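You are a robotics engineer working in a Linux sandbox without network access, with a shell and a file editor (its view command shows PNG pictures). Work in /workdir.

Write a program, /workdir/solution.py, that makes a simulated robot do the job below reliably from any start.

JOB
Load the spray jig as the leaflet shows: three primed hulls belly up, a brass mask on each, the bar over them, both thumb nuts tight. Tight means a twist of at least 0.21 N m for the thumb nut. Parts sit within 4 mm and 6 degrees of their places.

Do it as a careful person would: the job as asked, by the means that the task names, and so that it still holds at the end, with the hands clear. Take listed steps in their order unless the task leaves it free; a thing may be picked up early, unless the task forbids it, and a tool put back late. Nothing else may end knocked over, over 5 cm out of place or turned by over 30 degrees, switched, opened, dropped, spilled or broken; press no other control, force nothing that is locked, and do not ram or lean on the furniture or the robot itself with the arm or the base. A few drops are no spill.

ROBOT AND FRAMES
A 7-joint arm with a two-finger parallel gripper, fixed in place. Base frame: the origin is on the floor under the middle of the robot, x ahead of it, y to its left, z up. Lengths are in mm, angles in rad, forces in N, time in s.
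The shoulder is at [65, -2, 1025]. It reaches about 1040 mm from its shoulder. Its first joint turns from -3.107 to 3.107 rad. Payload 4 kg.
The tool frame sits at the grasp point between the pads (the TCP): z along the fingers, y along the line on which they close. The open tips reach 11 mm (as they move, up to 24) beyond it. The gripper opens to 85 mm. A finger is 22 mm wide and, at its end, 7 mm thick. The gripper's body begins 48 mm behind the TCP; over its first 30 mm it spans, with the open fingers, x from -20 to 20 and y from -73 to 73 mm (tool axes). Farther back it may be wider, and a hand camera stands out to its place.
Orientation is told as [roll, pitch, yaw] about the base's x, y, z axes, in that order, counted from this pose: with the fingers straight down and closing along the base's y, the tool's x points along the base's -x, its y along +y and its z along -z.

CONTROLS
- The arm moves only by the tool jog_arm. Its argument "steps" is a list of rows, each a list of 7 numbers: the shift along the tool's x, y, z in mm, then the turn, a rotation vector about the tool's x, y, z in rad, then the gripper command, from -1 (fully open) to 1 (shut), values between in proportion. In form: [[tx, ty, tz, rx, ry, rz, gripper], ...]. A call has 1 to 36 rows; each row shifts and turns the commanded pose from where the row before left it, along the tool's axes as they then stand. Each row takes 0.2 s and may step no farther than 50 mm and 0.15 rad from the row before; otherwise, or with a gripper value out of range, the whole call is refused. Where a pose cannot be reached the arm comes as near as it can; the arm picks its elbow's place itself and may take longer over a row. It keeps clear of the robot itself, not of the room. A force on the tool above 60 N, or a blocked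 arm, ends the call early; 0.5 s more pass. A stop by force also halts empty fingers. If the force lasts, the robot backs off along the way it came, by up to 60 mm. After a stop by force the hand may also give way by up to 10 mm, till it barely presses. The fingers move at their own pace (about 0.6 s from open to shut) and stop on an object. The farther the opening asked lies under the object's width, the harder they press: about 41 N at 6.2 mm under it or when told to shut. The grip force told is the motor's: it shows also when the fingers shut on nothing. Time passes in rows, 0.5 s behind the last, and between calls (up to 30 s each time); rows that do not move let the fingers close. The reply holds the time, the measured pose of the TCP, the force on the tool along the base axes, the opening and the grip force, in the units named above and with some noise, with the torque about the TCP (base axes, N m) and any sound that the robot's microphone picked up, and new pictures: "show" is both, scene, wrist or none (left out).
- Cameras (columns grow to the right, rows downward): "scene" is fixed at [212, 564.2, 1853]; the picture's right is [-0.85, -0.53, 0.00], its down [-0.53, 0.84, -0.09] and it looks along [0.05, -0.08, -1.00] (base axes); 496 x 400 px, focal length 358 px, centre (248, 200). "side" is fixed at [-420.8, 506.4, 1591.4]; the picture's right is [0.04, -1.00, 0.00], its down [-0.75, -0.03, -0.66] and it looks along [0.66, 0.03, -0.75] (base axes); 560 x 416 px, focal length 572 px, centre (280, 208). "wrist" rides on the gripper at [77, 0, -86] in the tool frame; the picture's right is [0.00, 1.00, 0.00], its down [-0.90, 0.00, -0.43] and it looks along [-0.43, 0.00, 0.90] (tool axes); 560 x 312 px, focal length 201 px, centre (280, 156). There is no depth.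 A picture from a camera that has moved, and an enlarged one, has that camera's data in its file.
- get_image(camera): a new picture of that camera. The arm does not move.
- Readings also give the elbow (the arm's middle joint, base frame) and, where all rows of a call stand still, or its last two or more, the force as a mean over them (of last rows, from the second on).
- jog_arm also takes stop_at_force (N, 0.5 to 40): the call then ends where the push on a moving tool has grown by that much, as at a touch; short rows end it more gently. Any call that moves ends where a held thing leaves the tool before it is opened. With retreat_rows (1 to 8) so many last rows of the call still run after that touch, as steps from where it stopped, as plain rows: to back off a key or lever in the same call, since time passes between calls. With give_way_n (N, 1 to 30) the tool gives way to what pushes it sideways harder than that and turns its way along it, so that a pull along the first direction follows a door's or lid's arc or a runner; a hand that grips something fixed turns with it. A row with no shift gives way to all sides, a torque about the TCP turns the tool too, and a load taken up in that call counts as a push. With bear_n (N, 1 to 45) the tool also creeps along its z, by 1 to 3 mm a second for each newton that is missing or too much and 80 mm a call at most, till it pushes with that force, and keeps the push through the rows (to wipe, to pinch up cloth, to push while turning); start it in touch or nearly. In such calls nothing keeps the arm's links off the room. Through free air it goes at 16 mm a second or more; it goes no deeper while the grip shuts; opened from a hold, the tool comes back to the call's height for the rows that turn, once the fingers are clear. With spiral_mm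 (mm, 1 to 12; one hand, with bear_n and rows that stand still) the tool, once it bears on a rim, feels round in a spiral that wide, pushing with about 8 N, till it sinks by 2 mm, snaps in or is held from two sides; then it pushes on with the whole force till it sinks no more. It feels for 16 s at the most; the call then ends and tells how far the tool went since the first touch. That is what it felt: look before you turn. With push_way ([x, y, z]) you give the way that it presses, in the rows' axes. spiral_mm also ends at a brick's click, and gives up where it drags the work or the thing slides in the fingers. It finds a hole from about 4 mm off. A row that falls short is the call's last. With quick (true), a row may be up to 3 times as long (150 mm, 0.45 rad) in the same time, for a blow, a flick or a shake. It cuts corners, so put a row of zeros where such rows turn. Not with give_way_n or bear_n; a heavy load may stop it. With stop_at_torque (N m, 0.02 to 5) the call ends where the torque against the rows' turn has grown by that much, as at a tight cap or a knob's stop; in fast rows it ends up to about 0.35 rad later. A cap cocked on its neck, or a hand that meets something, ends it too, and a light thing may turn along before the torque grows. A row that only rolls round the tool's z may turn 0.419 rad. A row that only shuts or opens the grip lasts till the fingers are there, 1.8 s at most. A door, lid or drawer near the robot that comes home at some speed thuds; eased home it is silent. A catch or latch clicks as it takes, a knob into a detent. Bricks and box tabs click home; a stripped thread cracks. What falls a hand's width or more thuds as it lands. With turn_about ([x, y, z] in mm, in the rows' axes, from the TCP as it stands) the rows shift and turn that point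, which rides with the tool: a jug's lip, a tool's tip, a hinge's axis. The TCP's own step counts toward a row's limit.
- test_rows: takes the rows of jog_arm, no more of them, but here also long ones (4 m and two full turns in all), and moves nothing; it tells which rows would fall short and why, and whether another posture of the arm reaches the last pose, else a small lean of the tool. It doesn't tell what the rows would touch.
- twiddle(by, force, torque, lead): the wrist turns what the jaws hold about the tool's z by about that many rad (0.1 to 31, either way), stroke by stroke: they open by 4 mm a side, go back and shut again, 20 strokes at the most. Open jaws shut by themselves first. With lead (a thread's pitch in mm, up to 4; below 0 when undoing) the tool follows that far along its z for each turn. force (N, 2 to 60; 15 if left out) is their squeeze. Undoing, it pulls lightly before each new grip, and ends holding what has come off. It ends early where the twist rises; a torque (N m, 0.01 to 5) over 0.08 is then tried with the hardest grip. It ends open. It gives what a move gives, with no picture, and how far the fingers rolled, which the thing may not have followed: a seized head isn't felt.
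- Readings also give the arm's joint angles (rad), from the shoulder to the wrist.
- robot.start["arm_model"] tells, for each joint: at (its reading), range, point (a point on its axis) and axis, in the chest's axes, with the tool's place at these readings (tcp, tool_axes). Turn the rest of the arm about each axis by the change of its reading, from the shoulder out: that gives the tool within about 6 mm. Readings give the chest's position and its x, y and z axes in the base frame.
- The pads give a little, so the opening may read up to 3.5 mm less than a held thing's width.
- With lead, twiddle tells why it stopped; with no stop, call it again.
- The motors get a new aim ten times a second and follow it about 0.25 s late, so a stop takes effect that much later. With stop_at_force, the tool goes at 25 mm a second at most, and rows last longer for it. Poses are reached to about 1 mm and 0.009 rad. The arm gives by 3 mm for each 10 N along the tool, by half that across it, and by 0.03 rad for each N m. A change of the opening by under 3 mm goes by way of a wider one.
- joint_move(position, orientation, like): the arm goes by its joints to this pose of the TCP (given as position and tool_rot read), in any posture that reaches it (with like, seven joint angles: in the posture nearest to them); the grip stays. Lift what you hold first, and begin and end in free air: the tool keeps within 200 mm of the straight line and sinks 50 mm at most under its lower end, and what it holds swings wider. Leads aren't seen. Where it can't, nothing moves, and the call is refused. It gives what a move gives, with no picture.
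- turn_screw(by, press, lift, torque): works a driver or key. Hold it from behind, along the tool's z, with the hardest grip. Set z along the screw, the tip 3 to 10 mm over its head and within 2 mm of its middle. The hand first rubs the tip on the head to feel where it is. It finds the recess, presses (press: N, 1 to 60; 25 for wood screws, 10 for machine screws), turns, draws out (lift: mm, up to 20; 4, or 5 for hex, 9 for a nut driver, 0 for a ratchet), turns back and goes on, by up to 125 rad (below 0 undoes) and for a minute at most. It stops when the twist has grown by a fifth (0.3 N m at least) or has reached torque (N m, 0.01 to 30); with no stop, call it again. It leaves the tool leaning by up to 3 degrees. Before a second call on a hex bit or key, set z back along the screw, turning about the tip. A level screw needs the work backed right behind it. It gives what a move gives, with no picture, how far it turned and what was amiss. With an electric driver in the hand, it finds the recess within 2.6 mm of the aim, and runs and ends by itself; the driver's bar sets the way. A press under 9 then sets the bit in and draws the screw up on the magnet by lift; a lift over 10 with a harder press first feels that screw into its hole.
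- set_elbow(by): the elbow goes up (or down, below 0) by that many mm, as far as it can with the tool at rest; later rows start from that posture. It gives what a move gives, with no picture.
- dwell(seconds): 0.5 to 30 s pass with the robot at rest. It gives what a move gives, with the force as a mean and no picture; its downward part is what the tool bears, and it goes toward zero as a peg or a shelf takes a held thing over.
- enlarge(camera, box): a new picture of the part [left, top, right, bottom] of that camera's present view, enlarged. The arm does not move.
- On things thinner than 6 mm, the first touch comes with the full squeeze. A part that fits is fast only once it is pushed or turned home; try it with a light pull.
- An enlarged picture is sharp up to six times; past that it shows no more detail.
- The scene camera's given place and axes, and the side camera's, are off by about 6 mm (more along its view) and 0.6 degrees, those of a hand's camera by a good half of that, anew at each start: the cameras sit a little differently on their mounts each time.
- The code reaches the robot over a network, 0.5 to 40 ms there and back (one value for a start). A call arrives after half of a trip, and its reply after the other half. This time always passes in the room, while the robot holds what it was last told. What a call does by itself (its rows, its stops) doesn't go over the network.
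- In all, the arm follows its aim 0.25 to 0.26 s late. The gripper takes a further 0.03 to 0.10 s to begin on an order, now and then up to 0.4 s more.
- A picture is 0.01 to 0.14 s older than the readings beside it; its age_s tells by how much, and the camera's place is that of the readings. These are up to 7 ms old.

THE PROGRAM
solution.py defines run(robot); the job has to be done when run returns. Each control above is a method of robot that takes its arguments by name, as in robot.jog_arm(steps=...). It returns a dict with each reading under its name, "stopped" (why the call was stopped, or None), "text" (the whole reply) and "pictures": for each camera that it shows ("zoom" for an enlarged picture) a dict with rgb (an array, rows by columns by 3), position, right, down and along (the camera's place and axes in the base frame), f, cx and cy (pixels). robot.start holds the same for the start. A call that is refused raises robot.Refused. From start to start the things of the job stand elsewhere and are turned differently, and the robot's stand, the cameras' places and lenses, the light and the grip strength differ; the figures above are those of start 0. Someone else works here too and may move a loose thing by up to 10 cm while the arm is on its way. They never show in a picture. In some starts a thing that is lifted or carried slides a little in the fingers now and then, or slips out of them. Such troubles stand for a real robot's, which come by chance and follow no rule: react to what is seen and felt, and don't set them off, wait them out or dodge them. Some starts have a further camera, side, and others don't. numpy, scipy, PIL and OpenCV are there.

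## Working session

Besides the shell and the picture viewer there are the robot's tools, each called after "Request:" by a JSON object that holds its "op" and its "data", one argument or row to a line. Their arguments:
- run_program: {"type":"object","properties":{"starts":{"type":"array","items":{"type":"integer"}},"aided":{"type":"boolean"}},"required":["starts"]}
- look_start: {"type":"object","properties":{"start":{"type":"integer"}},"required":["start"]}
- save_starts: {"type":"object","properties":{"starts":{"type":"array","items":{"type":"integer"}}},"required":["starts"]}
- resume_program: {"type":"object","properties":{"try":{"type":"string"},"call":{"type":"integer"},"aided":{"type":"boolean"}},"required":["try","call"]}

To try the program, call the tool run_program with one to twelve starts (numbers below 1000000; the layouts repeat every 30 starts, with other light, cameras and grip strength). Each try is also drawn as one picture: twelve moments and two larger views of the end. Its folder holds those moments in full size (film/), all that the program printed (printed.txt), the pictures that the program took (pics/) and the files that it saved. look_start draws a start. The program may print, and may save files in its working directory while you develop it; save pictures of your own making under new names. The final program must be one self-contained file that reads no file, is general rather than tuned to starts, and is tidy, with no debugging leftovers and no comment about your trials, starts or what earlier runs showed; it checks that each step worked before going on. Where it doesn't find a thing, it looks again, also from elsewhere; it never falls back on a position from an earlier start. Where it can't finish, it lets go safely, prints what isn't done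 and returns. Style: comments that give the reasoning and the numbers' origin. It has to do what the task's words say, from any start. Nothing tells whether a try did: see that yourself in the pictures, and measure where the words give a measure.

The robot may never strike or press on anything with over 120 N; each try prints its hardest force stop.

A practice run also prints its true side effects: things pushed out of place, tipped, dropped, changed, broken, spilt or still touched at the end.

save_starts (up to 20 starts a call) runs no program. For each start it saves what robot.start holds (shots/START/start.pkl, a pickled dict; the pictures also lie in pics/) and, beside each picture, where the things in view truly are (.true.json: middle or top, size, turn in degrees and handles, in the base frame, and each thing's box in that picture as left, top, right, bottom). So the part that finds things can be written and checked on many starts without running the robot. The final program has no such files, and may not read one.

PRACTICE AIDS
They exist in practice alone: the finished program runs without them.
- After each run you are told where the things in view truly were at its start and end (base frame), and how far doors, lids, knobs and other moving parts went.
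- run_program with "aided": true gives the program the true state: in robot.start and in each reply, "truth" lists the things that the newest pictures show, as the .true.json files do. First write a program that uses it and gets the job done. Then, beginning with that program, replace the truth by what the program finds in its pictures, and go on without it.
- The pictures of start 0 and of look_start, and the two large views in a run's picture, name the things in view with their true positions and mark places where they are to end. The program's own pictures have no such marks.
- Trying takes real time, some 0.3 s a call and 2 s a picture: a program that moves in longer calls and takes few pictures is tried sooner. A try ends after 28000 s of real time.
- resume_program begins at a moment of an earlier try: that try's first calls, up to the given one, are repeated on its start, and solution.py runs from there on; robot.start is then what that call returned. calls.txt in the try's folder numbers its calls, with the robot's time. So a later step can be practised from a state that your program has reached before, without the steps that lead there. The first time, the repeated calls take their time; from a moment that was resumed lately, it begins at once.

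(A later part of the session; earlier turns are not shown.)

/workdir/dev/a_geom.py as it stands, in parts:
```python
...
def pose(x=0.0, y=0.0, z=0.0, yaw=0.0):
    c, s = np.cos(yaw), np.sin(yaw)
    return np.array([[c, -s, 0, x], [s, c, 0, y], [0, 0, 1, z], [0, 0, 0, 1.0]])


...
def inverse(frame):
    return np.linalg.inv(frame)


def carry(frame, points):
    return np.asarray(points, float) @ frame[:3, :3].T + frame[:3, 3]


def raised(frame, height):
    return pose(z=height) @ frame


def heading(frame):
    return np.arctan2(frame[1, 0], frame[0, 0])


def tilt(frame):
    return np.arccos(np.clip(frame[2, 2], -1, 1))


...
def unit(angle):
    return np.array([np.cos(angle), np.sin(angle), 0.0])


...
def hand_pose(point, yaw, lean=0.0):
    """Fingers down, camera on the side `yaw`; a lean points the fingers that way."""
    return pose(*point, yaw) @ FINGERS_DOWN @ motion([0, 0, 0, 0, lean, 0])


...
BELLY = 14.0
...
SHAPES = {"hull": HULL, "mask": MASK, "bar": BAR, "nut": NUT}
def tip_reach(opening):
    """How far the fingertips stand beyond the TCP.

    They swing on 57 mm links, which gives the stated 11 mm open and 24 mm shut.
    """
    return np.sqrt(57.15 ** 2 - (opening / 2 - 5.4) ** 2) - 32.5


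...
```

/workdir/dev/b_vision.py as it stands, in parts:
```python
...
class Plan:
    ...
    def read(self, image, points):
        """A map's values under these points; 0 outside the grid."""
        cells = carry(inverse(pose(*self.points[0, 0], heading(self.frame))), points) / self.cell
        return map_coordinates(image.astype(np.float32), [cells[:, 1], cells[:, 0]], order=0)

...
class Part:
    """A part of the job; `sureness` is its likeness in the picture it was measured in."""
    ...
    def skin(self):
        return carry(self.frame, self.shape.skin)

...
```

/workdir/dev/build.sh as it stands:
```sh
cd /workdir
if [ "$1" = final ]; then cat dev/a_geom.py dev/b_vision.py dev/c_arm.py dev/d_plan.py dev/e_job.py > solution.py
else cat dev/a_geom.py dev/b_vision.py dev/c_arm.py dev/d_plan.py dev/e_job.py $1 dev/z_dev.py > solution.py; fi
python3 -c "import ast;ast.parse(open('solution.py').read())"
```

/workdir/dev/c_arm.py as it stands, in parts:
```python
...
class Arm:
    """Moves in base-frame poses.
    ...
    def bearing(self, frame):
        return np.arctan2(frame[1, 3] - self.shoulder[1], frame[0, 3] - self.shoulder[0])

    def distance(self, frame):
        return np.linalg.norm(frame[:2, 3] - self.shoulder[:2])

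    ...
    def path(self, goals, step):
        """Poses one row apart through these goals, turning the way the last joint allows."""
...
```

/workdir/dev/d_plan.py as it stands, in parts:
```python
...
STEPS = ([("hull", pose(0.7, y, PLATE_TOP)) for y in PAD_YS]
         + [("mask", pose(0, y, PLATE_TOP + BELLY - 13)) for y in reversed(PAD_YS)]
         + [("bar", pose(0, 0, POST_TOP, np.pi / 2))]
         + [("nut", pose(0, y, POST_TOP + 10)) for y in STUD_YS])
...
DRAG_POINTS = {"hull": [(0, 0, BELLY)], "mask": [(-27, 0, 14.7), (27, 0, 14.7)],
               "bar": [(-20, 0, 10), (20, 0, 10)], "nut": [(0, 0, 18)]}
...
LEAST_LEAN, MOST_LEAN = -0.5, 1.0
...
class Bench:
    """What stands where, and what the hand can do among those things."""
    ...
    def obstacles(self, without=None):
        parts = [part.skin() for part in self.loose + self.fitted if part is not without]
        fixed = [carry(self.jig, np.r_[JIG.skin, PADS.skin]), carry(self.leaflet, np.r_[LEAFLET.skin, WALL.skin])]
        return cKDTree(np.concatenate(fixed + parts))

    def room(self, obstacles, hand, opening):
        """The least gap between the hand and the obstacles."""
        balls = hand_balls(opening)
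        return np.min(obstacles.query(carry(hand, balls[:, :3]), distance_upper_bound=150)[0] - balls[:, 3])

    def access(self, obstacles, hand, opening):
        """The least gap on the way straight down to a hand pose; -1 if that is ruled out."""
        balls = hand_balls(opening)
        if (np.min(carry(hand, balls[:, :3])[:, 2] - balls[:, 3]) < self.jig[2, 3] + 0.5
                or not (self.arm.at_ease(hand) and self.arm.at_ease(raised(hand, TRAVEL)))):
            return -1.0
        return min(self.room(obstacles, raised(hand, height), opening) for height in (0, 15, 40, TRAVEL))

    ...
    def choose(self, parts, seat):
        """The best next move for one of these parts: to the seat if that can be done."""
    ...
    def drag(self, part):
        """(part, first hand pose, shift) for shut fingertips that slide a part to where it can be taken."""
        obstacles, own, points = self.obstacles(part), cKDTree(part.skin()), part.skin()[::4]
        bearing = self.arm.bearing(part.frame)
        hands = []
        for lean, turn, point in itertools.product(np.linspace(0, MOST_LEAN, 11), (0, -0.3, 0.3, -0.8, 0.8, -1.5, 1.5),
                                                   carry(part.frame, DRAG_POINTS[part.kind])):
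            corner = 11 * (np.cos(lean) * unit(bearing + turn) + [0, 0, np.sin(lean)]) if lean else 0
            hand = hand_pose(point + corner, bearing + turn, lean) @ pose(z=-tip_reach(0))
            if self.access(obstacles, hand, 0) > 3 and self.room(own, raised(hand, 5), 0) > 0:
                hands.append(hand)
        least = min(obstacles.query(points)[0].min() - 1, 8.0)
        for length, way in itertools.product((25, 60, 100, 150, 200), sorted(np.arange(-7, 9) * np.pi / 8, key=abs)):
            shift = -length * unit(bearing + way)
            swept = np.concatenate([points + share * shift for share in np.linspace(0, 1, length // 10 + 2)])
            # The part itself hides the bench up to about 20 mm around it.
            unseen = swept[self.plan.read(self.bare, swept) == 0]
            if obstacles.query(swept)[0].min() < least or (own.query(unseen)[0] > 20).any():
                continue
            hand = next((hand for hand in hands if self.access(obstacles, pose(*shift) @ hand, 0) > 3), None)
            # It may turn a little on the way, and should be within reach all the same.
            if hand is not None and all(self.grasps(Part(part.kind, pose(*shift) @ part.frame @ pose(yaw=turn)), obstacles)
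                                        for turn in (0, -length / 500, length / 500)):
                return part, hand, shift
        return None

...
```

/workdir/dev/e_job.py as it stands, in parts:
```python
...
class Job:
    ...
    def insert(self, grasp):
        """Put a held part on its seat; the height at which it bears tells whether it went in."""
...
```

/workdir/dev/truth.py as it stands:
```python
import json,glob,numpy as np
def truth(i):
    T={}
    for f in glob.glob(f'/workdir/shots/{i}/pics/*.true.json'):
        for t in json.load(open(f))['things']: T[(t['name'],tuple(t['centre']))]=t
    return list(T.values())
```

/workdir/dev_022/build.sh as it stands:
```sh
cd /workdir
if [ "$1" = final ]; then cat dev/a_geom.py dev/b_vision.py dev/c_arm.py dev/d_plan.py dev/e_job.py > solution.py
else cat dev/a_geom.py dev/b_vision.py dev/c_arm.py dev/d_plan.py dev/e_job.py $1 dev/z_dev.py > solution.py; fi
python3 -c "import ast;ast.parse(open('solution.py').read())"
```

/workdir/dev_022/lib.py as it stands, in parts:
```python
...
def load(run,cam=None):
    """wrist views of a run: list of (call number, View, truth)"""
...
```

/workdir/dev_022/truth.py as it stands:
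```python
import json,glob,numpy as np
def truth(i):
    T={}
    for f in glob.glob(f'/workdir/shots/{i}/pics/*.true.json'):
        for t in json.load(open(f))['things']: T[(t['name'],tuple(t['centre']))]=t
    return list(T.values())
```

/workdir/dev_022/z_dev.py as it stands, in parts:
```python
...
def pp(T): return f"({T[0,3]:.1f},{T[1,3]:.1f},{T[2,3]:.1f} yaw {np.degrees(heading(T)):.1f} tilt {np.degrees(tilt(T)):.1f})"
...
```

```bash
cd /workdir && sed -n 272,296p dev/e_job.py; cat dev/b_vision.py
```

```text
        # Wide open, the fingers hide less of the part.
        wide = self.bench.room(self.bench.obstacles(part), above, FULL_OPENING) > 15
        self.arm.open_to(FULL_OPENING if wide else opening)
        self.travel(above)
        if not self.measure(part):
            self.trace_lost(part, before, not self.bench.is_on_bench(part))
            return None
        if apart(before, part.frame) > 8 or abs(wrap(heading(part.frame) - heading(before))) > 0.1:
            return None
        self.arm.open_to(opening)
        return part.frame @ inverse(before)

    def drag(self, part, hand, shift):
        """Slide a part along the bench; under 6 N the fingertips hold it better than the bench does."""
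        arm = self.arm
        moved = self.hover(part, hand, 0)
        if moved is not None:
            self.go(raised(moved @ hand, 10), 10)
            arm.move(raised(moved @ hand, -5), 2, stop_at_force=3)
            arm.move(pose(*shift) @ arm.pose, 6, bear_n=6, push_way=arm.downward())
            dbg("dragged", arm.reply["stopped"], arm.reply["ft_force"])
            arm.rise(TRAVEL)
            self.trace_lost(part, pose(*shift) @ part.frame, False)

    def approach(self, kind, seat):
# ---------------------------------------------------------------- pictures

BENCH_GREEN = np.array([0.77, 1.0, 0.85])  # the bench's red : green : blue in neutral light

# Hue (degrees) and saturation ranges after white balance. Typical values: bench
# 140 / 0.23, primer 40 / 0.4, brass 43 / 0.68, bar 218 / 0.75, nut 3 / 0.7. Brass
# that mirrors a lamp is as pale as primer, so only their shapes tell them apart.
# The next station's orange slides, at hue 24, fall between the classes.
COLOURS = {"bench": (100, 180, 0.10, 0.50), "hull": (30, 64, 0.26, 1.01),
           "mask": (30, 64, 0.26, 1.01), "bar": (205, 235, 0.42, 1.01),
           "nut": (-20, 14, 0.45, 1.01)}

# The least fall of a tone, per pixel, that counts as an edge; it is above the grain.
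LEAST_EDGE = {"not green": 0.004, "warm": 0.007, "red": 0.015, "blue": 4.0, "light": 3.0}


class Camera:
    """A camera's departures from its given data: mount error and colour cast."""

    def __init__(self):
        self.mount = np.zeros(6)
        self.gains = np.ones(3, np.float32)

    def balance(self, rgb):
        """Set the white balance from the bench, the one large green thing in view."""
        hue, sat, value = cv2.split(cv2.cvtColor(rgb.astype(np.float32) / 255, cv2.COLOR_RGB2HSV))
        green = (hue > 90) & (hue < 180) & (sat > 0.13) & (sat < 0.4) & (value > 0.3) & (value < 0.97)
        if green.mean() > 0.03:
            seen = np.median(rgb[green], axis=0)
            self.gains = (BENCH_GREEN * seen[1] / seen).astype(np.float32)


class View:
    """One picture with its camera; `hand` is (tool pose, opening) for the wrist camera."""

    def __init__(self, picture, camera, hand=None):
        self.camera = camera
        self.rgb = picture["rgb"].astype(np.float32) * camera.gains
        self.given = pose(*picture["position"])
        axes = np.array([picture["right"], picture["down"], picture["along"]], float).T
        self.given[:3, :3] = Rotation.from_matrix(axes).as_matrix()
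        self.f = picture["f"]
        # The given centre counts from the picture's corner, arrays from a pixel's middle.
        self.centre = np.array([picture["cx"], picture["cy"]]) - 0.5
        self.hsv = cv2.cvtColor(cv2.GaussianBlur(self.rgb, (0, 0), 0.6) / 255, cv2.COLOR_RGB2HSV)
        self.tones = {}
        self.hand = hand
        self.clear = np.ones(self.rgb.shape[:2], bool)
        if hand is not None:
            self.clear = ~self.cover([carry(hand[0], s) for s in hand_solids(hand[1])])

    def hide(self, solids):
        """Leave out of all measuring the pixels that these solids fill."""
        self.clear &= ~self.cover(solids)

    def frame(self, mount=None):
        return self.given @ motion(self.camera.mount if mount is None else mount)

    def project(self, points, mount=None):
        local = carry(inverse(self.frame(mount)), points)
        return self.f * local[..., :2] / np.maximum(local[..., 2:], 1.0) + self.centre

    def scale(self, point):
        """Pixels per mm at a point."""
        return self.f / max(carry(inverse(self.frame()), point)[2], 1.0)

    def cover(self, solids):
        """The pixels that these solids (base frame) would fill."""
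        image = np.zeros(self.rgb.shape[:2], np.uint8)
        for solid in solids:
            corners = np.clip(self.project(solid), -2e4, 2e4).astype(np.float32)
            cv2.fillConvexPoly(image, np.round(cv2.convexHull(corners) * 4).astype(np.int32), 1, shift=2)
        return image > 0

    def sample(self, image, pixels, outside=0.0):
        return map_coordinates(image.astype(np.float32), [pixels[..., 1], pixels[..., 0]],
                               order=1, cval=outside)

    def colour(self, name):
        low, high, least, most = COLOURS[name]
        hue, sat, value = cv2.split(self.hsv)
        return ((hue - low) % 360 < high - low) & (sat > least) & (sat < most) & (value > 0.1)

    def tone(self, name):
        """A measure that tells a thing from its background.

        Ratios of colours are used where they will do, as shadows leave them alone.
        """
        if name not in self.tones:
            r, g, b = cv2.split(self.rgb)
            total = r + g + b + 20
            self.tones[name] = {"not green": ((r + b) / 2 - g) / total, "warm": (r - b) / total,
                                "red": (r - g) / total, "blue": b - r, "light": total / 3}[name]
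        return self.tones[name]


# ---------------------------------------------------------------- fitting outlines

def trace(view, corners, frame, spacing):
    """Points along a convex solid's outline (its own axes) and outward normals (picture)."""
    pixels = view.project(carry(frame, corners))
    order = cv2.convexHull(pixels.astype(np.float32), returnPoints=False)[:, 0]
    order = np.r_[order, order[0]]
    sides = np.diff(pixels[order], axis=0)
    lengths = np.linalg.norm(sides, axis=1) + 1e-9
    ends = np.r_[0, np.cumsum(lengths)]
    along = np.arange(spacing / 2, ends[-1], max(spacing, ends[-1] / 1500))
    side = np.searchsorted(ends, along) - 1
    share = ((along - ends[side]) / lengths[side])[:, None]
    points = corners[order[side]] * (1 - share) + corners[order[side + 1]] * share
    normals = sides[side][:, ::-1] * [1, -1] / lengths[side, None]
    outward = np.sign(((pixels[order[side]] - pixels.mean(0)) * normals).sum(1))
    return points, normals * outward[:, None]


def visible_edges(view, shape, frame):
    """The shape's edges that this view should show: (points, normals, tone, sign)."""
    spacing = np.clip(1.5 * view.scale(frame[:3, 3]), 2.5, 7.0)
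    solids = [carry(frame, solid) for solid in shape.solids]
    edges = []
    if shape.tone:
        for k, solid in enumerate(shape.solids):
            points, normals = trace(view, solid, frame, spacing)
            beside = view.project(carry(frame, points)) + 1.5 * normals
            covered = view.sample(view.cover(solids[:k] + solids[k + 1:]), beside) > 0.2
            keep = ~covered & (points[:, 2] > shape.lowest)
            edges.append((points[keep], normals[keep], shape.tone, 1))
    eye = carry(inverse(frame), view.frame()[:3, 3])
    for corners, tone, sign in shape.marks:
        if (eye[2] > corners[0, 2]) == (corners[0, 2] > 0):
            edges.append((*trace(view, corners, frame, spacing), tone, sign))
    shown = []
    for points, normals, tone, sign in edges:
        pixels = view.project(carry(frame, points))
        keep = np.all([view.sample(view.clear, pixels + k * normals) > 0.99 for k in (-3, 0, 3)], axis=0)
        if keep.any():
            shown.append((points[keep], normals[keep], tone, sign))
    return shown


def find_edges(view, pixels, normals, tone, sign, reach):
    """How far along each normal the tone falls most steeply, and whether it does."""
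    offsets = np.arange(-reach - 2, reach + 2.01, 0.5)
    line = pixels[:, None] + normals[:, None] * offsets[:, None]
    across = (normals[:, ::-1] * [1, -1])[:, None]
    profile = np.mean([map_coordinates(view.tone(tone), (line + k * across).T[::-1], order=1,
                                       mode="nearest").T for k in (-1, 0, 1)], axis=0)
    fall = -2 * sign * gaussian_filter1d(profile, 1.6, axis=1, order=1)
    fall *= view.sample(view.clear, line) > 0.99
    peaks = (fall[:, 1:-1] >= fall[:, :-2]) & (fall[:, 1:-1] >= fall[:, 2:])
    nearness = np.exp(-0.5 * (offsets[1:-1] / (reach + 0.5)) ** 2)
    best = np.argmax(fall[:, 1:-1] * peaks * nearness, axis=1) + 1
    rows = np.arange(len(best))
    before, peak, after = fall[rows, best - 1], fall[rows, best], fall[rows, best + 1]
    between = np.clip((before - after) / np.minimum(before - 2 * peak + after, -1e-9), -1, 1)
    return offsets[best] + 0.25 * between, peaks[rows, best - 1] & (peak > LEAST_EDGE[tone])


ON_A_LEVEL, ANY_WAY = (0, 1, 5), (0, 1, 2, 3, 4, 5)


def fit(views, shape, frame, free=ON_A_LEVEL, reaches=(8, 4, 2, 1, 1), calibrate=False):
    """Move a shape until its edges lie on the pictures' edges.

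    `free` lists the shifts and turns allowed (base axes, or the columns of a 6 x n
    matrix), `reaches` how far (mm) each round looks for an edge. With `calibrate`
    the camera's mount is found too. Returns the pose and the share of its edges
    that were found within 0.7 mm, or one pixel if that is more.
    """
    ways = np.eye(6)[:, list(free)] if np.ndim(free) == 1 else free
    count, camera = ways.shape[1], views[0].camera
    units = np.array([1, 1, 1, 0.01, 0.01, 0.01])  # 0.01 rad moves an edge about as far as 1 mm
    agreement = 0.0

    def moved(x):
        centre = pose(*frame[:3, 3])
        return centre @ motion(ways @ x[:count] * units) @ inverse(centre) @ frame

    def mount(x):
        return camera.mount + (x[count:] * units if calibrate else 0)

    for reach in reaches:
        matches, expected = [], 0
        for view in views:
            scale = view.scale(frame[:3, 3])
            found = []
            for points, normals, tone, sign in visible_edges(view, shape, frame):
                pixels = view.project(carry(frame, points))
                offsets, good = find_edges(view, pixels, normals, tone, sign, max(2.0, reach * scale))
                found.append(np.c_[points, normals, pixels + normals * offsets[:, None]][good])
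                expected += len(points)
            if found:
                matches.append((view, np.concatenate(found), max(0.7 * scale, 1.0)))
        if sum(len(m[1]) for m in matches) < 12:
            return frame, 0.0

        def misses(x):
            each = [((view.project(carry(moved(x), m[:, :3]), mount(x)) - m[:, 5:]) * m[:, 3:5]).sum(1)
                    / slack for view, m, slack in matches]
            return np.concatenate(each + [0.05 * x])  # what the edges leave open stays put

        result = least_squares(misses, np.zeros(count + 6 * calibrate), loss="cauchy",
                               f_scale=0.5 * reach, max_nfev=8)
        frame, camera.mount = moved(result.x), mount(result.x)
        agreement = np.sum(np.abs(result.fun[:-len(result.x)]) < 1) / expected
    return frame, agreement


# ---------------------------------------------------------------- finding things roughly

class Plan:
    """A square grid on a level plane, to redraw pictures as seen from straight above."""

    def __init__(self, frame, half_x, half_y, cell):
        self.frame, self.cell = frame, cell
        x, y = np.meshgrid(np.arange(-half_x, half_x, cell), np.arange(-half_y, half_y, cell))
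        self.points = carry(frame, np.stack([x, y, 0 * x], axis=-1))

    def draw(self, view, image, height=0.0):
        return view.sample(image * view.clear, view.project(self.points + [0, 0, height]))

    def read(self, image, points):
        """A map's values under these points; 0 outside the grid."""
        cells = carry(inverse(pose(*self.points[0, 0], heading(self.frame))), points) / self.cell
        return map_coordinates(image.astype(np.float32), [cells[:, 1], cells[:, 0]], order=0)

    def mean_over(self, image, yaw, boxes, without=()):
        """At each cell, the image's mean over these (y, length, width) boxes, turned by yaw."""
        span = max(np.hypot(length / 2, abs(y) + width / 2) for y, length, width in boxes)
        steps = np.arange(-int(span / self.cell) - 1, int(span / self.cell) + 2) * self.cell
        x, y = np.meshgrid(steps, steps)
        u, v = x * np.cos(yaw) + y * np.sin(yaw), y * np.cos(yaw) - x * np.sin(yaw)
        kernel = np.zeros(x.shape, np.float32)
        for value, group in ((1, boxes), (0, without)):
            for middle, length, width in group:
                kernel[(abs(u) <= length / 2) & (abs(v - middle) <= width / 2)] = value
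        return cv2.filter2D(image, -1, kernel / kernel.sum(), borderType=cv2.BORDER_CONSTANT)

    def peaks(self, scores, yaws, least, width, length):
        """The best (score, pose) pairs of a stack of score maps, one map per yaw.

        No two lie within a footprint of this width and length of each other.
        """
        best, which, found = np.max(scores, axis=0), np.argmax(scores, axis=0), []
        while best.max() > least and len(found) < 10:
            cell = np.unravel_index(best.argmax(), best.shape)
            frame = pose(*self.points[cell], heading(self.frame) + yaws[which[cell]])
            found.append((best[cell], frame))
            local = np.abs(carry(inverse(frame), self.points))
            best[(local[..., 0] < 0.7 * length) & (local[..., 1] < 0.8 * width)] = -1
        return found


def spot_jig(view, bench_z):
    """(score, pose) of the likeliest grey plate with three white pads on green, or None."""
    plan = Plan(pose(400, 300, bench_z), 700, 800, 4.0)
    green = plan.draw(view, view.colour("bench"), PLATE_TOP)
    grey = plan.draw(view, (view.hsv[..., 1] < 0.2) & ~view.colour("bench"), PLATE_TOP)
    light = plan.draw(view, np.log(view.tone("light")), PAD_TOP)
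    yaws, scores = np.radians(np.arange(0, 180, 4)), []
    for yaw in yaws:
        plate = plan.mean_over(grey, yaw, [(0, 116, 254)])
        around = plan.mean_over(green, yaw, [(0, 164, 302)], [(0, 134, 272)])
        # A pad is about 0.35 lighter, in log units, than the sprayed plate around it.
        pad = (plan.mean_over(light, yaw, [(0, 80, 20)])
               - plan.mean_over(light, yaw, [(0, 104, 60)], [(0, 90, 30)]))
        pads = []
        for y in PAD_YS:
            dx, dy = np.array([-np.sin(yaw), np.cos(yaw)]) * y / plan.cell
            pads.append(cv2.warpAffine(pad, np.array([[1, 0, -dx], [0, 1, -dy]]), pad.shape[::-1]))
        scores.append(plate * around * np.clip(np.min(pads, axis=0) / 0.3, 0, 1.2))
    found = plan.peaks(scores, yaws, 0.3, 1e4, 1e4)
    if not found:
        return None
    score, frame = found[0]
    if frame[:2, 0] @ frame[:2, 3] < 0:  # the leaflet stands on the side away from the robot
        frame = frame @ pose(yaw=np.pi)
    return score, frame


def spot_leaflet(view, jig):
    """(score, pose) of the leaflet behind the jig: white just inside its border, and not outside."""
    paper = (view.hsv[..., 1] < 0.15) & (view.hsv[..., 2] > 0.4) & ~view.colour("bench")
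    slope = np.array([170, 0, 262]) / np.hypot(170, 262)
    frames = np.array([jig @ pose(x, y, 0, yaw) for x, y, yaw in itertools.product(
        range(65, 150, 3), range(-90, 91, 3), np.radians(np.arange(-8, 9)))])

    def whiteness(inset):
        foot = [inset * slope + [0, y, 6] for y in range(-200, 201, 20)]
        sides = [up * slope + [0, side * (210 - inset), 6] for up in range(6, 66, 5) for side in (-1, 1)]
        points = np.einsum("nij,pj->npi", frames[:, :3, :3], np.array(foot + sides)) + frames[:, None, :3, 3]
        return view.sample(paper, view.project(points)).mean(axis=1)

    scores = whiteness(4) - whiteness(-4)
    return scores.max(), frames[scores.argmax()]


def spot_part(view, kind, plan):
    """Rough poses of patches that have this part's colour and footprint, best first."""
    length, width, _ = SHAPES[kind].size
    patch = plan.draw(view, view.colour(kind), 12.0)  # the coloured faces are 10 to 18 mm up
    if patch.sum() * plan.cell ** 2 < 0.3 * length * width:
        return []
    yaws = [0.0] if kind == "nut" else np.radians(np.arange(0, 180, 3 if kind == "bar" else 7.5))
    scores = [plan.mean_over(patch, yaw, [(0, length - 6, width - 6)])
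              - 0.8 * plan.mean_over(patch, yaw, [(0, length + 22, width + 22)], [(0, length + 4, width + 4)])
              for yaw in yaws]
    return [frame for _, frame in plan.peaks(scores, yaws, 0.4, width, length)]


def colour_share(view, kind, frame, shown=0.55):
    """How much of a part's place in the picture has its colour; None if less than `shown` shows."""
    shape = SHAPES[kind]
    if view.sample(view.clear, view.project(carry(frame, shape.skin))).mean() < shown:
        return None
    return view.colour(kind)[view.cover([carry(frame, solid) for solid in shape.solids]) & view.clear].mean()


def likeness(view, kind, frame, agreement, shown=0.55):
    """0 to 1: how well edges and colour bear out a fitted part."""
    return agreement * min(1.0, (colour_share(view, kind, frame, shown) or 0.0) / 0.7)


def is_gone(view, part):
    share = colour_share(view, part.kind, part.frame)
    return share is not None and share < 0.45


class Part:
    """A part of the job; `sureness` is its likeness in the picture it was measured in."""

    def __init__(self, kind, frame, sureness=1.0):
        self.kind, self.frame, self.sureness = kind, frame, sureness
        self.shape = SHAPES[kind]

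    def skin(self):
        return carry(self.frame, self.shape.skin)

    def solids(self):
        return [carry(self.frame, solid) for solid in self.shape.solids]

    def middle(self):
        return carry(self.frame, self.shape.middle)

    def is_level(self):
        return tilt(self.frame) < 0.01

    def is_tipped(self):
        return self.kind in ("mask", "nut") and tilt(self.frame) > 0.5

    def overlaps(self, other):
        """Whether the two claim the same ground: one holds the other's middle line."""
        for a, b in ((self, other), (other, self)):
            line = np.outer(np.linspace(-0.45, 0.45, 9), [a.shape.size[0], 0, 0])
            local = carry(inverse(b.frame) @ a.frame, line)
            if (np.abs(local[:, :2]) < b.shape.size[:2] / 2).all(axis=1).any():
                return True
        return False


LIKELY = 0.6  # a part in its true pose has a likeness over 0.7, a wrong guess under 0.55


def find_parts(view, plan):
    """The parts that this view shows standing on the plan's level, surest first."""
    guesses = []
    for kind, shape in SHAPES.items():
        for rough in spot_part(view, kind, plan):
            frame, agreement = fit([view], shape, rough, reaches=(10, 5, 3))
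            guesses.append(Part(kind, frame, likeness(view, kind, frame, agreement)))
    parts = []
    for guess in sorted(guesses, key=lambda part: -part.sureness):
        if guess.sureness > LIKELY and not any(guess.overlaps(part) for part in parts):
            parts.append(guess)
    return parts


def stray_colour(view, kind, known):
    """For each pixel, 0 to 1: how likely it shows this kind of part, and none of the known ones."""
    def covered(kinds):
        cover = view.cover([solid for part in known if part.kind in kinds for solid in part.solids()])
        return cv2.dilate(cover.astype(np.uint8), np.ones((5, 5), np.uint8)) > 0

    chance = view.colour(kind).astype(np.float32)
    if kind == "mask":  # in front of a hull, only brass's stronger colour tells
        chance *= np.where(covered(["hull"]), np.interp(view.hsv[..., 1], (0.45, 0.6), (0.3, 1)), 1)
    chance[covered([kind, "mask"] if kind == "hull" else [kind])] *= 0.3
    return chance


def spot_stray(view, kind, known, plan, near):
    """A list of at most one spot: where a patch of a part's colour lies that no known part explains."""
    patch = plan.draw(view, stray_colour(view, kind, known) > 0.9, 15.0)
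    patch = cv2.GaussianBlur(patch, (0, 0), SHAPES[kind].size[0] / 4 / plan.cell)
    # Of several patches the nearer is taken, as a part seldom gets far.
    score = patch / (1 + np.linalg.norm(plan.points - near, axis=-1) / 200)
    cell = np.unravel_index(score.argmax(), score.shape)
    return [plan.points[cell]] if patch[cell] > 0.08 else []


def find_fallen(views, kind, known, spot):
    """A part that lies near a spot on the bench in any attitude and at any height, or None.

    Many random poses climb toward those that the colour fills in all the views;
    the best of them that differ are then fitted to the edges.
    """
    shape, random, count = SHAPES[kind], np.random.default_rng(0), 400
    points = random.permutation(shape.skin)[:80] - shape.middle
    maps = [cv2.GaussianBlur(np.where(view.clear, stray_colour(view, kind, known), 0.5), (0, 0), view.scale(spot))
            for view in views]

    def filled(turns, places):
        cloud = np.einsum("nij,pj->npi", turns, points) + places[:, None]
        sunk = np.maximum(spot[2] - cloud[..., 2].min(axis=1), 0)
        return np.mean([view.sample(image, view.project(cloud), 0.3) for view, image in zip(views, maps)],
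                       axis=(0, 2)) - 0.05 * sunk

    # A hull or a bar is too flat to tip over; a mask or a nut may lie in any way.
    tips = np.where(np.arange(count) % 2 & (kind in ("mask", "nut")), np.pi, 0.4) * random.random(count)
    yaws = random.uniform(-np.pi, np.pi, (2, count))
    turns = Rotation.from_euler("zxz", np.c_[yaws[0], tips, yaws[1]]).as_matrix()
    places = spot + random.normal([0, 0, 30], 15, (count, 3))
    scores = filled(turns, places)
    levers = np.sqrt(shape.size @ shape.size - shape.size ** 2) / 2  # from each axis to the corners
    for step in np.geomspace(5, 0.35, 150):
        nudges = Rotation.from_rotvec(random.normal(0, step, (count, 3)) / levers)
        trial = turns @ nudges.as_matrix(), places + random.normal(0, step, (count, 3))
        trial_scores = filled(*trial)
        better = trial_scores > scores
        turns[better], places[better], scores[better] = trial[0][better], trial[1][better], trial_scores[better]

    tried, found = [], []
    for k in np.argsort(-scores):
        if len(tried) < 24 and all(np.linalg.norm(places[k] - places[j]) > 5 or turns[k, :, 2] @ turns[j, :, 2] < 0.95
                                   for j in tried):
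            tried.append(k)
            frame = pose(*(places[k] - turns[k] @ shape.middle))
            frame[:3, :3] = turns[k]
            frame, agreement = fit(views, shape, frame, ANY_WAY, (6, 3, 1.5, 1))
            found.append(Part(kind, frame, np.mean([likeness(view, kind, frame, agreement, 0.25) for view in views])))
    found = [part for part in found if part.sureness > 0.5
             and all(np.linalg.norm(part.middle() - other.middle()) > 8 for other in known)]
    return max(found, key=lambda part: part.sureness, default=None)


def nose_evidence(view, frame):
    """How much darker the belly is at the screw holes than it would be end for end."""
    def darkness(frame):
        total = 0.0
        for x, y, z in HULL_HOLES:
            hole, around = (view.sample(view.tone("light"), view.project(carry(frame, points)), np.nan)
                            for points in (np.r_[ring(x, y, 0.8, z), ring(x, y, 1.6, z)], ring(x, y, 4.0, z)))
            if not np.isnan(np.r_[hole, around]).any():
                total += 1 - np.percentile(hole, 30) / np.median(around)
        return total
    return darkness(frame) - darkness(frame @ pose(yaw=np.pi))
```

```bash
cd /workdir && cat tmp/pl.py; cat tmp/sum.sh; cat dev/lib.py; cat dev/y_drop.py; ls runs | tail -20; nproc
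```

```text
import sys; sys.path.insert(0,'dev')
from lib import *
from truth import truth
Js=pickle.load(open('tmp/jigs.pkl','rb'))
class R: pass
for i in map(int,sys.argv[1:]):
    r=R(); r.start=pickle.load(open(f'shots/{i}/start.pkl','rb')); arm=Arm(r); J=Js[i]; t0=time.time()
    lf=[t for t in truth(i) if 'leaflet' in t['name']]; J=pose(*J[:3,3],round(heading(J)/(np.pi/4))*np.pi/4)
    if lf: J=pose(*lf[0]['centre'][:2],740,heading(J))@pose(-214.5)
    B=Bench(arm,J,J@pose(118))
    for t in truth(i):
        for k in SHAPES:
            if t['name'].endswith(k): B.loose.append(Part(k,pose(*t['centre'][:2],740,np.radians(t['yaw']))))
    L=carry(inverse(J),B.plan.points); B.bare=(L[...,0]>-150)&(L[...,0]<300)&(L[...,1]>-370)&(L[...,1]<440)&~((abs(L[...,0])<63)&(abs(L[...,1])<132))&~((L[...,0]>118)&(abs(L[...,1])<210))
    out=[]
    def d(g): return f"{g.part.kind[0]}{arm.distance(g.part.frame):.0f}"+(f" L{np.pi-tilt(g.hand):.1f}" if tilt(g.hand)<3.1 else '')+(f' S{g.skew}' if g.skew else '')+(' END' if g.width!=GRIPS[g.part.kind][0] else '')+(f" c{g.cost:.0f}" if g.cost>3 else '')
    for kind,seat in STEPS:
        for n in range(5):
            opts=[];rest=[]
            for p in B.loose:
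                if p.kind!=kind: continue
                ob=B.obstacles(p); gs=B.grasps(p,ob); g=B.to_seat(gs,J@seat,ob)
                if g: opts.append(g)
                else: rest.append((gs,ob,p))
            if opts:
                g=min(opts,key=lambda g:g.cost); B.loose.remove(g.part); B.fitted.append(Part(kind,g.place))
                if g.cost>3 or tilt(g.hand)<3.1: out.append(d(g))
                break
            g=None
            for gs,ob,p in rest:
                g=g or B.to_rest(gs,ob)
            if not g:
                gs,ob,p=rest[0]; g=B.to_rest(sorted([g for sk in (.15,.3,.45,.6) for g in B.grasps(p,ob,sk)],key=lambda g:g.cost),ob)
            if not g: out.append(f'**FAIL {kind} {[len(gs) for gs,_,_ in rest]}'); break
            out.append('['+d(g)+f'>{arm.distance(g.place):.0f}]'); g.part.frame=g.place
    print(i,', '.join(out),f'{time.time()-t0:.0f}s',flush=True)
for d in runs/$1_start*; do echo "== $d"; grep "TROUBLE\|felt\|NOT\|DRAG\|dragged\|cannot\|DROP\|search\|UNFLIP\|False$" $d/dbg.txt | grep -v "TROUBLE dropped" | cut -c1-${2:-170} | sed 's/np.float64//' | head -${3:-40}; echo twist $(grep twist $d/dbg.txt | awk '{print $3}'); done
exec(open('/workdir/dev/a_geom.py').read()+open('/workdir/dev/b_vision.py').read())
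import pickle,json,glob,sys,time
def overlay(v,items,sc=1,hand=True,text=''):
    im=cv2.resize(np.clip(v.rgb[...,::-1],0,255).astype(np.uint8),None,fx=sc,fy=sc,interpolation=cv2.INTER_CUBIC if sc>=1 else cv2.INTER_AREA)
    def poly(P,c):
        h=cv2.convexHull(np.clip((v.project(P)+.5)*sc-.5,-1e4,1e4).astype(np.float32)); cv2.polylines(im,[(h*16).astype(np.int32)],True,c,1,cv2.LINE_AA,4)
    for sh,T in items:
        for P in list(sh.solids)+[m[0] for m in sh.marks]: poly(carry(T,P),(255,0,255))
    if hand and v.hand is not None:
        for P in hand_solids(v.hand[1]): poly(carry(v.hand[0],P),(255,255,0))
    cv2.putText(im,text,(3,14),0,0.5,(0,255,255),1)
    return im
def sheet(ims,cols,name='/workdir/tmp/a.png'):
    H=max(i.shape[0] for i in ims);W=max(i.shape[1] for i in ims)
    M=np.zeros(((len(ims)+cols-1)//cols*H,cols*W,3),np.uint8)
    for k,i in enumerate(ims): M[k//cols*H:k//cols*H+i.shape[0],k%cols*W:k%cols*W+i.shape[1]]=i
    cv2.imwrite(name,M)
def pp(T): return f"({T[0,3]:.1f},{T[1,3]:.1f},{T[2,3]:.1f} yaw {np.degrees(heading(T)):.1f} tilt {np.degrees(tilt(T)):.1f})"
exec(open('/workdir/dev/c_arm.py').read()+open('/workdir/dev/d_plan.py').read())
def load(run,cam=None):
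    """wrist views of a run: list of (call number, View, truth)"""
    d=f'/workdir/runs/{run}'; start,calls=pickle.load(open(d+'/log.pkl','rb')); cam=cam or Camera(); out=[]; last=start
    files=sorted(glob.glob(d+'/pics/*_wrist.png')+glob.glob(d+'/pics/*_zoom.png'),key=lambda f:int(f.split('/')[-1].split('_')[0]))[1:]
    k=0
    for i,(name,args,r) in enumerate(calls):
        if isinstance(r,tuple): continue
        if 'position' in r and 'tool_rot' in r: last=r
        for n,p in r['pictures'].items():
            if n not in('wrist','zoom'): continue
            if k>=len(files): break
            p=dict(p,rgb=cv2.imread(files[k])[...,::-1].copy()); k+=1
            if args.get('camera')!='wrist': continue
            if not out and not hasattr(cam,'set'): cam.balance(p['rgb'])
            T=pose(*last['position']); T[:3,:3]=Rotation.from_euler('xyz',last['tool_rot']).as_matrix()*[-1,1,-1]
            out.append((i+1,View(p,cam,(T,last['width'])),r.get('truth')))
    return out


# ======== development: drop parts on purpose
import zlib
_run_path = Job.run_path
DROP = {'rng': None, 'n': Counter()}
def run_path(self, path, **options):
    if DROP['rng'] is None: DROP['rng'] = np.random.default_rng(zlib.crc32(str(self.robot.start['position']).encode()) + SEED)
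    g, rng = self.grasp, DROP['rng']
    if g and g.final and DROP['n'][g.part.kind] < LIMIT[g.part.kind]:
        far = apart(path[0], path[-1]) > 20
        down = path[-1][2, 3] < path[0][2, 3] - 3 and not far
        if far and rng.random() < 0.6 or down and rng.random() < 0.7:
            DROP['n'][g.part.kind] += 1
            k = max(2, int(len(path) * (rng.uniform(0.4, 1.0) if far else rng.uniform(0, 1))))
            rows = self.arm.rows(path[:k + 1])[:35]
            rows[-1][6] = float(1 - 2 * (GRIPS[g.part.kind][0] + 8) / 85)
            self.arm.jog(rows + [[0, 0, 0, 0, 0, 0, rows[-1][6]]]); self.arm.open_to(0)
            dbg('DROP', g.part.kind, pp(inverse(self.jig) @ self.arm.pose @ g.held))
            raise Trouble('dropped')
    return _run_path(self, path, **options)
Job.run_path = run_path
SEED = 0
LIMIT = {'hull': 1, 'mask': 2, 'bar': 1, 'nut': 2}
022_start17
022_start18
022_start19
022_start20
022_start22
022_start23
022_start24
022_start25
022_start26
023_start19
023_start2
023_start25
023_start27
023_start28
023_start29
024_start17
025_start17
025_start47
025_start77
026_start17
2
```

```bash
cd /workdir && cat > tmp/pl.py <<'E'
import sys; sys.path.insert(0,'dev')
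from lib import *
from truth import truth
Js=pickle.load(open('tmp/jigs.pkl','rb'))
class R: pass
for i in map(int,sys.argv[1:]):
    r=R(); r.start=pickle.load(open(f'shots/{i}/start.pkl','rb')); arm=Arm(r); J=Js[i]; t0=time.time()
    lf=[t for t in truth(i) if 'leaflet' in t['name']]; J=pose(*J[:3,3],round(heading(J)/(np.pi/4))*np.pi/4)
    if lf: J=pose(*lf[0]['centre'][:2],740,heading(J))@pose(-214.5)
    B=Bench(arm,J,J@pose(118))
    for t in truth(i):
        for k in SHAPES:
            if t['name'].endswith(k): B.loose.append(Part(k,pose(*t['centre'][:2],740,np.radians(t['yaw']))))
    L=carry(inverse(J),B.plan.points); B.bare=(L[...,0]>-150)&(L[...,0]<300)&(L[...,1]>-370)&(L[...,1]<440)&~((abs(L[...,0])<63)&(abs(L[...,1])<132))&~((L[...,0]>118)&(abs(L[...,1])<210))
    out=[]
    def d(g): return f"{g.part.kind[0]}{arm.distance(g.part.frame):.0f}"+(f" L{np.pi-tilt(g.hand):.1f}" if tilt(g.hand)<3.1 else '')+(f" c{g.cost:.0f}" if g.cost>3 else '')
    for kind,seat in STEPS:
        for n in range(6):
            parts=[p for p in B.loose if p.kind==kind]
            if not parts: out.append('none '+kind); break
            g=B.choose(parts,J@seat)
            if g and g.final:
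                B.loose.remove(g.part); B.fitted.append(Part(kind,g.place))
                if g.cost>3 or tilt(g.hand)<3.1: out.append(d(g))
                break
            if g: out.append('['+d(g)+f'>{arm.distance(g.place):.0f}]'); g.part.frame=g.place; continue
            dr=next(filter(None,map(B.drag,parts)),None)
            if dr:
                p,h,s=dr; out.append(f'DRAG {kind} {arm.distance(p.frame):.0f} L{np.pi-tilt(h):.1f} {np.linalg.norm(s):.0f}'); p.frame=pose(*s)@p.frame; continue
            out.append(f'**FAIL {kind} {[round(arm.distance(p.frame)) for p in parts]}'); break
    print(i,', '.join(out),f'{time.time()-t0:.0f}s',flush=True)
E
(timeout 550 python3 tmp/pl.py $(seq 0 2 29) > tmp/p0.txt 2>&1 &) ; timeout 550 python3 tmp/pl.py $(seq 1 2 29) > tmp/p1.txt 2>&1; sleep 10; cat tmp/p0.txt tmp/p1.txt | sort -n
```

```text
0 [h794 L0.3 c4>654], m710 L0.1, n670 c3 27s
1 DRAG hull 873 L0.6 60, [h813 L0.5 c6>651], m708 L0.1, n654 c4 29s
2 m711 L0.1, [m853 L1.0 c14>648] 17s
3 [h733 L0.2>661], [h834 L0.5 c8>660] 23s
4 DRAG hull 820 L0.4 150 29s
5 [h849 L0.5 c5>660], [m799 L0.3 c3>658] 21s
6 [h844 L0.4 c5>659], [m779 L0.3 c4>654], b465 c4 30s
7 DRAG hull 860 L0.6 100, [h769 L0.4 c4>658], n678 c4 45s
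8 [h772 L0.3 c3>656], m730 L0.1, n684 c4 33s
9 h784 L0.2 c3, [m820 L0.4 c4>657] 24s
10 h787 L0.2 34s
11 [h792 L0.3 c3>658], [m779 L0.3 c4>657], b535 c3, [n721 L0.1>658] 31s
12 h735 L0.1, m722 L0.1, [m782 L0.3 c3>656], [m832 L0.4 c5>667] 22s
13 [h804 L0.4 c7>656] 25s
14 DRAG hull 853 L0.5 150, [h717 L0.1>660], b421 c4 31s
15 DRAG hull 862 L0.5 150, [m882 L0.6 c8>658] 27s
16  22s
17 h741 L0.1 25s
18 [h855 L0.6 c7>659], m724 L0.1, m734 L0.1, [n769 L0.2>651] 20s
19 [h738 L0.4 c4>644], **FAIL hull [885], [b534 L0.5 c11>568] 31s
20  28s
21 h727 L0.2 c4, [h744 L0.1>655] 24s
22 m713 L0.1, [m856 L0.5 c8>666], b508 L0.1 c5 27s
23 h737 L0.1, DRAG hull 836 L0.5 25, [h811 L0.5 c6>658] 23s
24 [h801 L0.4 c6>657], [m867 L0.7 c9>655] 18s
25 [h807 L0.3 c4>652] 16s
26 [h815 L0.4 c4>662], m713 L0.1 16s
27 DRAG hull 823 L0.4 150 27s
28 [h516>518], [h792 L0.3 c4>659] 23s
29 [h770 L0.2>654], m762 L0.2, [n729 L0.1>649] 26s
```

```bash
cd /workdir && cat > tmp/p19.py <<'E'
import sys; sys.argv=['x']
exec(open('tmp/pl.py').read().split('for i in map')[0])
i=19
r=R(); r.start=pickle.load(open(f'shots/{i}/start.pkl','rb')); arm=Arm(r); J=Js[i]
lf=[t for t in truth(i) if 'leaflet' in t['name']]; J=pose(*J[:3,3],round(heading(J)/(np.pi/4))*np.pi/4)
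J=pose(*lf[0]['centre'][:2],740,heading(J))@pose(-214.5)
B=Bench(arm,J,J@pose(118))
for t in truth(i):
    for k in SHAPES:
        if t['name'].endswith(k): B.loose.append(Part(k,pose(*t['centre'][:2],740,np.radians(t['yaw']))))
print('shoulder',carry(inverse(J),arm.shoulder))
for p in B.loose: print(p.kind,pp(inverse(J)@p.frame),round(arm.distance(p.frame)), np.degrees(arm.bearing(p.frame)-heading(J)).round())
part=max([p for p in B.loose if p.kind=='hull'],key=lambda p:arm.distance(p.frame))
ob=B.obstacles(part); own=cKDTree(part.skin()); bearing=arm.bearing(part.frame)
for lean in np.linspace(0,1,11):
    row=[]
    for turn in (0,-0.3,0.3,-0.8,0.8,-1.5,1.5):
        point=carry(part.frame,[0,0,BELLY])
        corner = 11 * (np.cos(lean) * unit(bearing + turn) + [0, 0, np.sin(lean)]) if lean else 0
        hand = hand_pose(point + corner, bearing + turn, lean) @ pose(z=-tip_reach(0))
        row.append('%5.1f/%4.1f'%(B.access(ob,hand,0),B.room(own,raised(hand,5),0)))
    print(round(lean,1),*row)
E
python3 tmp/p19.py
```

```text
Traceback (most recent call last):
  File "/workdir/tmp/p19.py", line 6, in <module>
    J=pose(*lf[0]['centre'][:2],740,heading(J))@pose(-214.5)
            ~~^^^
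IndexError: list index out of range
```

Request:
{"op": "look_start", "data": {
  "start": 19
}}

```text
t: 0.0
position: [-17.0, 376.0, 1053.7]
tool_rot: [0.0, 0.0, 0.0]
ft_force: [0.1, -0.2, -0.5]
torque: [0.01, -0.01, 0.0]
width: 85.3
grip_force: 0.0
joint angles: [1.58, 0.199, -0.232, 1.618, 0.047, 1.332, 1.321]
elbow: [64.2, 83.9, 1438.6]
chest position: [0.0, -0.0, 1024.9]
chest axes: [[1.0, 0.0, 0.0], [0.0, 1.0, 0.0], [0.0, 0.0, 1.0]]
pictures: runs/027_start19/pics/000_scene.png, runs/027_start19/pics/000_wrist.png, runs/027_start19/pics/000_side.png
```

View /workdir/runs/027_start19/pics/000_scene.png

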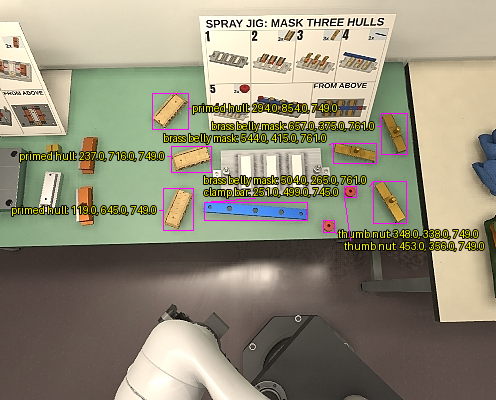

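```bash
cd /workdir && sed -i 's/^J=pose(\*lf/if lf: J=pose(*lf/' tmp/p19.py && python3 tmp/p19.py
```

```text
shoulder [-574.17070632 -172.53405461  284.9       ]
hull (-76.4,241.8,0.0 yaw 157.0 tilt 0.0) 648 40.0
mask (61.5,-221.3,0.0 yaw -105.0 tilt 0.0) 638 -4.0
hull (57.3,208.6,0.0 yaw 106.0 tilt 0.0) 738 31.0
mask (-72.8,-299.1,0.0 yaw 27.0 tilt 0.0) 517 -14.0
hull (195.2,265.9,0.0 yaw -39.0 tilt 0.0) 885 30.0
mask (113.1,-329.5,0.0 yaw 17.0 tilt 0.0) 705 -13.0
bar (-86.3,45.3,0.0 yaw -96.0 tilt 0.0) 534 24.0
nut (-131.5,-137.2,0.0 yaw 145.0 tilt 0.0) 444 5.0
nut (-44.5,-198.7,0.0 yaw -60.0 tilt 0.0) 530 -3.0
0.0  -1.0/ 0.2  -1.0/ 0.2  -1.0/ 0.2  -1.0/ 0.2  -1.0/ 0.2  -1.0/ 0.2  -1.0/ 0.2
0.1  -1.0/ 0.5  -1.0/ 0.5  -1.0/ 0.5  -1.0/ 0.4  -1.0/ 0.5  -1.0/ 0.4  -1.0/ 0.5
0.2  -1.0/ 0.7  -1.0/ 0.7  -1.0/ 0.8  -1.0/ 0.7  -1.0/ 0.8  -1.0/ 0.7  -1.0/ 0.8
0.3  -1.0/ 0.9  -1.0/ 1.0  -1.0/ 1.0  -1.0/ 1.0  -1.0/ 0.9  -1.0/ 1.0  -1.0/ 1.0
0.4  -1.0/ 1.1  -1.0/ 1.2  -1.0/ 1.1  -1.0/ 1.2  -1.0/ 1.1  -1.0/ 1.2  -1.0/ 1.2
0.5  -1.0/ 1.2  -1.0/ 1.4  -1.0/ 1.3  -1.0/ 1.4  -1.0/ 1.2  -1.0/ 1.3  -1.0/ 1.3
0.6 -19.5/ 1.4  -7.6/ 1.5 -15.6/ 1.3  -1.0/ 1.5  -1.0/ 1.4  -1.0/ 1.4  -1.0/ 1.4
0.7 -18.1/ 1.4  -4.1/ 1.5 -15.9/ 1.4  -1.0/ 1.5  -1.0/ 1.4  -1.0/ 1.4  -1.0/ 1.4
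0.8  -1.0/ 1.4  -2.5/ 1.5 -17.0/ 1.4  -1.0/ 1.4  -1.0/ 1.4  -1.0/ 1.4  -1.0/ 1.4
0.9  -1.0/ 1.4  -3.6/ 1.5 -17.4/ 1.4  -1.0/ 1.4  -1.0/ 1.4  -1.0/ 1.4  -1.0/ 1.4
1.0  -1.0/ 1.3  -1.0/ 1.3  -1.0/ 1.3  -1.0/ 1.4  -1.0/ 1.3  -1.0/ 1.4  -1.0/ 1.4
```

```bash
cd /workdir && sed -i 's/for turn in (0,-0.3,0.3,-0.8,0.8,-1.5,1.5):/for turn in (-0.15,-0.3,-0.4,-0.5,-0.6,-0.7,-0.8):/' tmp/p19.py && python3 tmp/p19.py | tail -7; grep -h "leaflet\|jig" runs/022_start19/dbg.txt | head -3; grep "plan\|PULL\|TROUBLE" runs/022_start19/dbg.txt | head
```

```text
0.4  -1.0/ 1.1  -1.0/ 1.2  -1.0/ 1.2  -1.0/ 1.2  -1.0/ 1.1  -1.0/ 1.2  -1.0/ 1.2
0.5  -1.0/ 1.3  -1.0/ 1.4  -1.0/ 1.3  -1.0/ 1.3  -1.0/ 1.3  -1.0/ 1.4  -1.0/ 1.4
0.6 -15.0/ 1.5  -7.6/ 1.5  -1.0/ 1.4  -1.0/ 1.4  -1.0/ 1.5  -1.0/ 1.5  -1.0/ 1.5
0.7 -11.0/ 1.5  -4.1/ 1.5   0.9/ 1.5   5.6/ 1.6  -1.0/ 1.6  -1.0/ 1.5  -1.0/ 1.5
0.8  -8.5/ 1.5  -2.5/ 1.5   1.3/ 1.6   5.8/ 1.6  10.5/ 1.5  -1.0/ 1.5  -1.0/ 1.4
0.9  -1.0/ 1.4  -3.6/ 1.5   1.0/ 1.5   6.2/ 1.5  11.5/ 1.4  16.9/ 1.4  -1.0/ 1.4
1.0  -1.0/ 1.3  -1.0/ 1.3  -1.0/ 1.4   6.5/ 1.4  12.3/ 1.3  18.1/ 1.3  -1.0/ 1.4
[16] jig (353.3,537.3,740.0 yaw 45.1 tilt 0.0) 0.95 [ 5.1  1.5 -2.9 -5.5  0.8 -7.5]
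[16] leaflet (119.0,-51.0,0.0 yaw -1.0 tilt 0.0)
[36] plan hull D648 lean 0.0 cost 1.5 True
[61] plan hull D738 lean 0.4 cost 5.2 False
[79] plan hull D680 lean 0.0 cost 0.1 True
[106] plan hull D885 lean 0.9 cost 16.2 False
[110] plan hull D886 lean 0.9 cost 16.9 False
[131] plan hull D680 lean 0.0 cost 0.8 True
[156] plan mask D637 lean 0.0 cost 0.0 True
[183] plan mask D517 lean 0.0 cost 0.1 True
[210] plan mask D705 lean 0.0 cost 0.2 True
[216] TROUBLE there is no clear way for the hand 85.3 (-0.7,-0.3,135.2 yaw 94.1 tilt 179.7)
```

```bash
cd /workdir && python3 - <<'E'
s=open('dev/d_plan.py').read()
old='''        for lean, turn, point in itertools.product(np.linspace(0, MOST_LEAN, 11), (0, -0.3, 0.3, -0.8, 0.8, -1.5, 1.5),
                                                   carry(part.frame, DRAG_POINTS[part.kind])):
'''
new='''        turns = sorted(np.arange(-10, 11) * 0.15, key=abs)
        for lean, turn, point in itertools.product(
                np.linspace(0, MOST_LEAN, 11), turns, carry(part.frame, DRAG_POINTS[part.kind])):
'''
assert old in s
open('dev/d_plan.py','w').write(s.replace(old,new))
E
timeout 200 python3 tmp/pl.py 19; sh dev/build.sh
```

```text
19 [h738 L0.4 c4>644], **FAIL hull [885], [b534 L0.5 c11>568] 30s
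```

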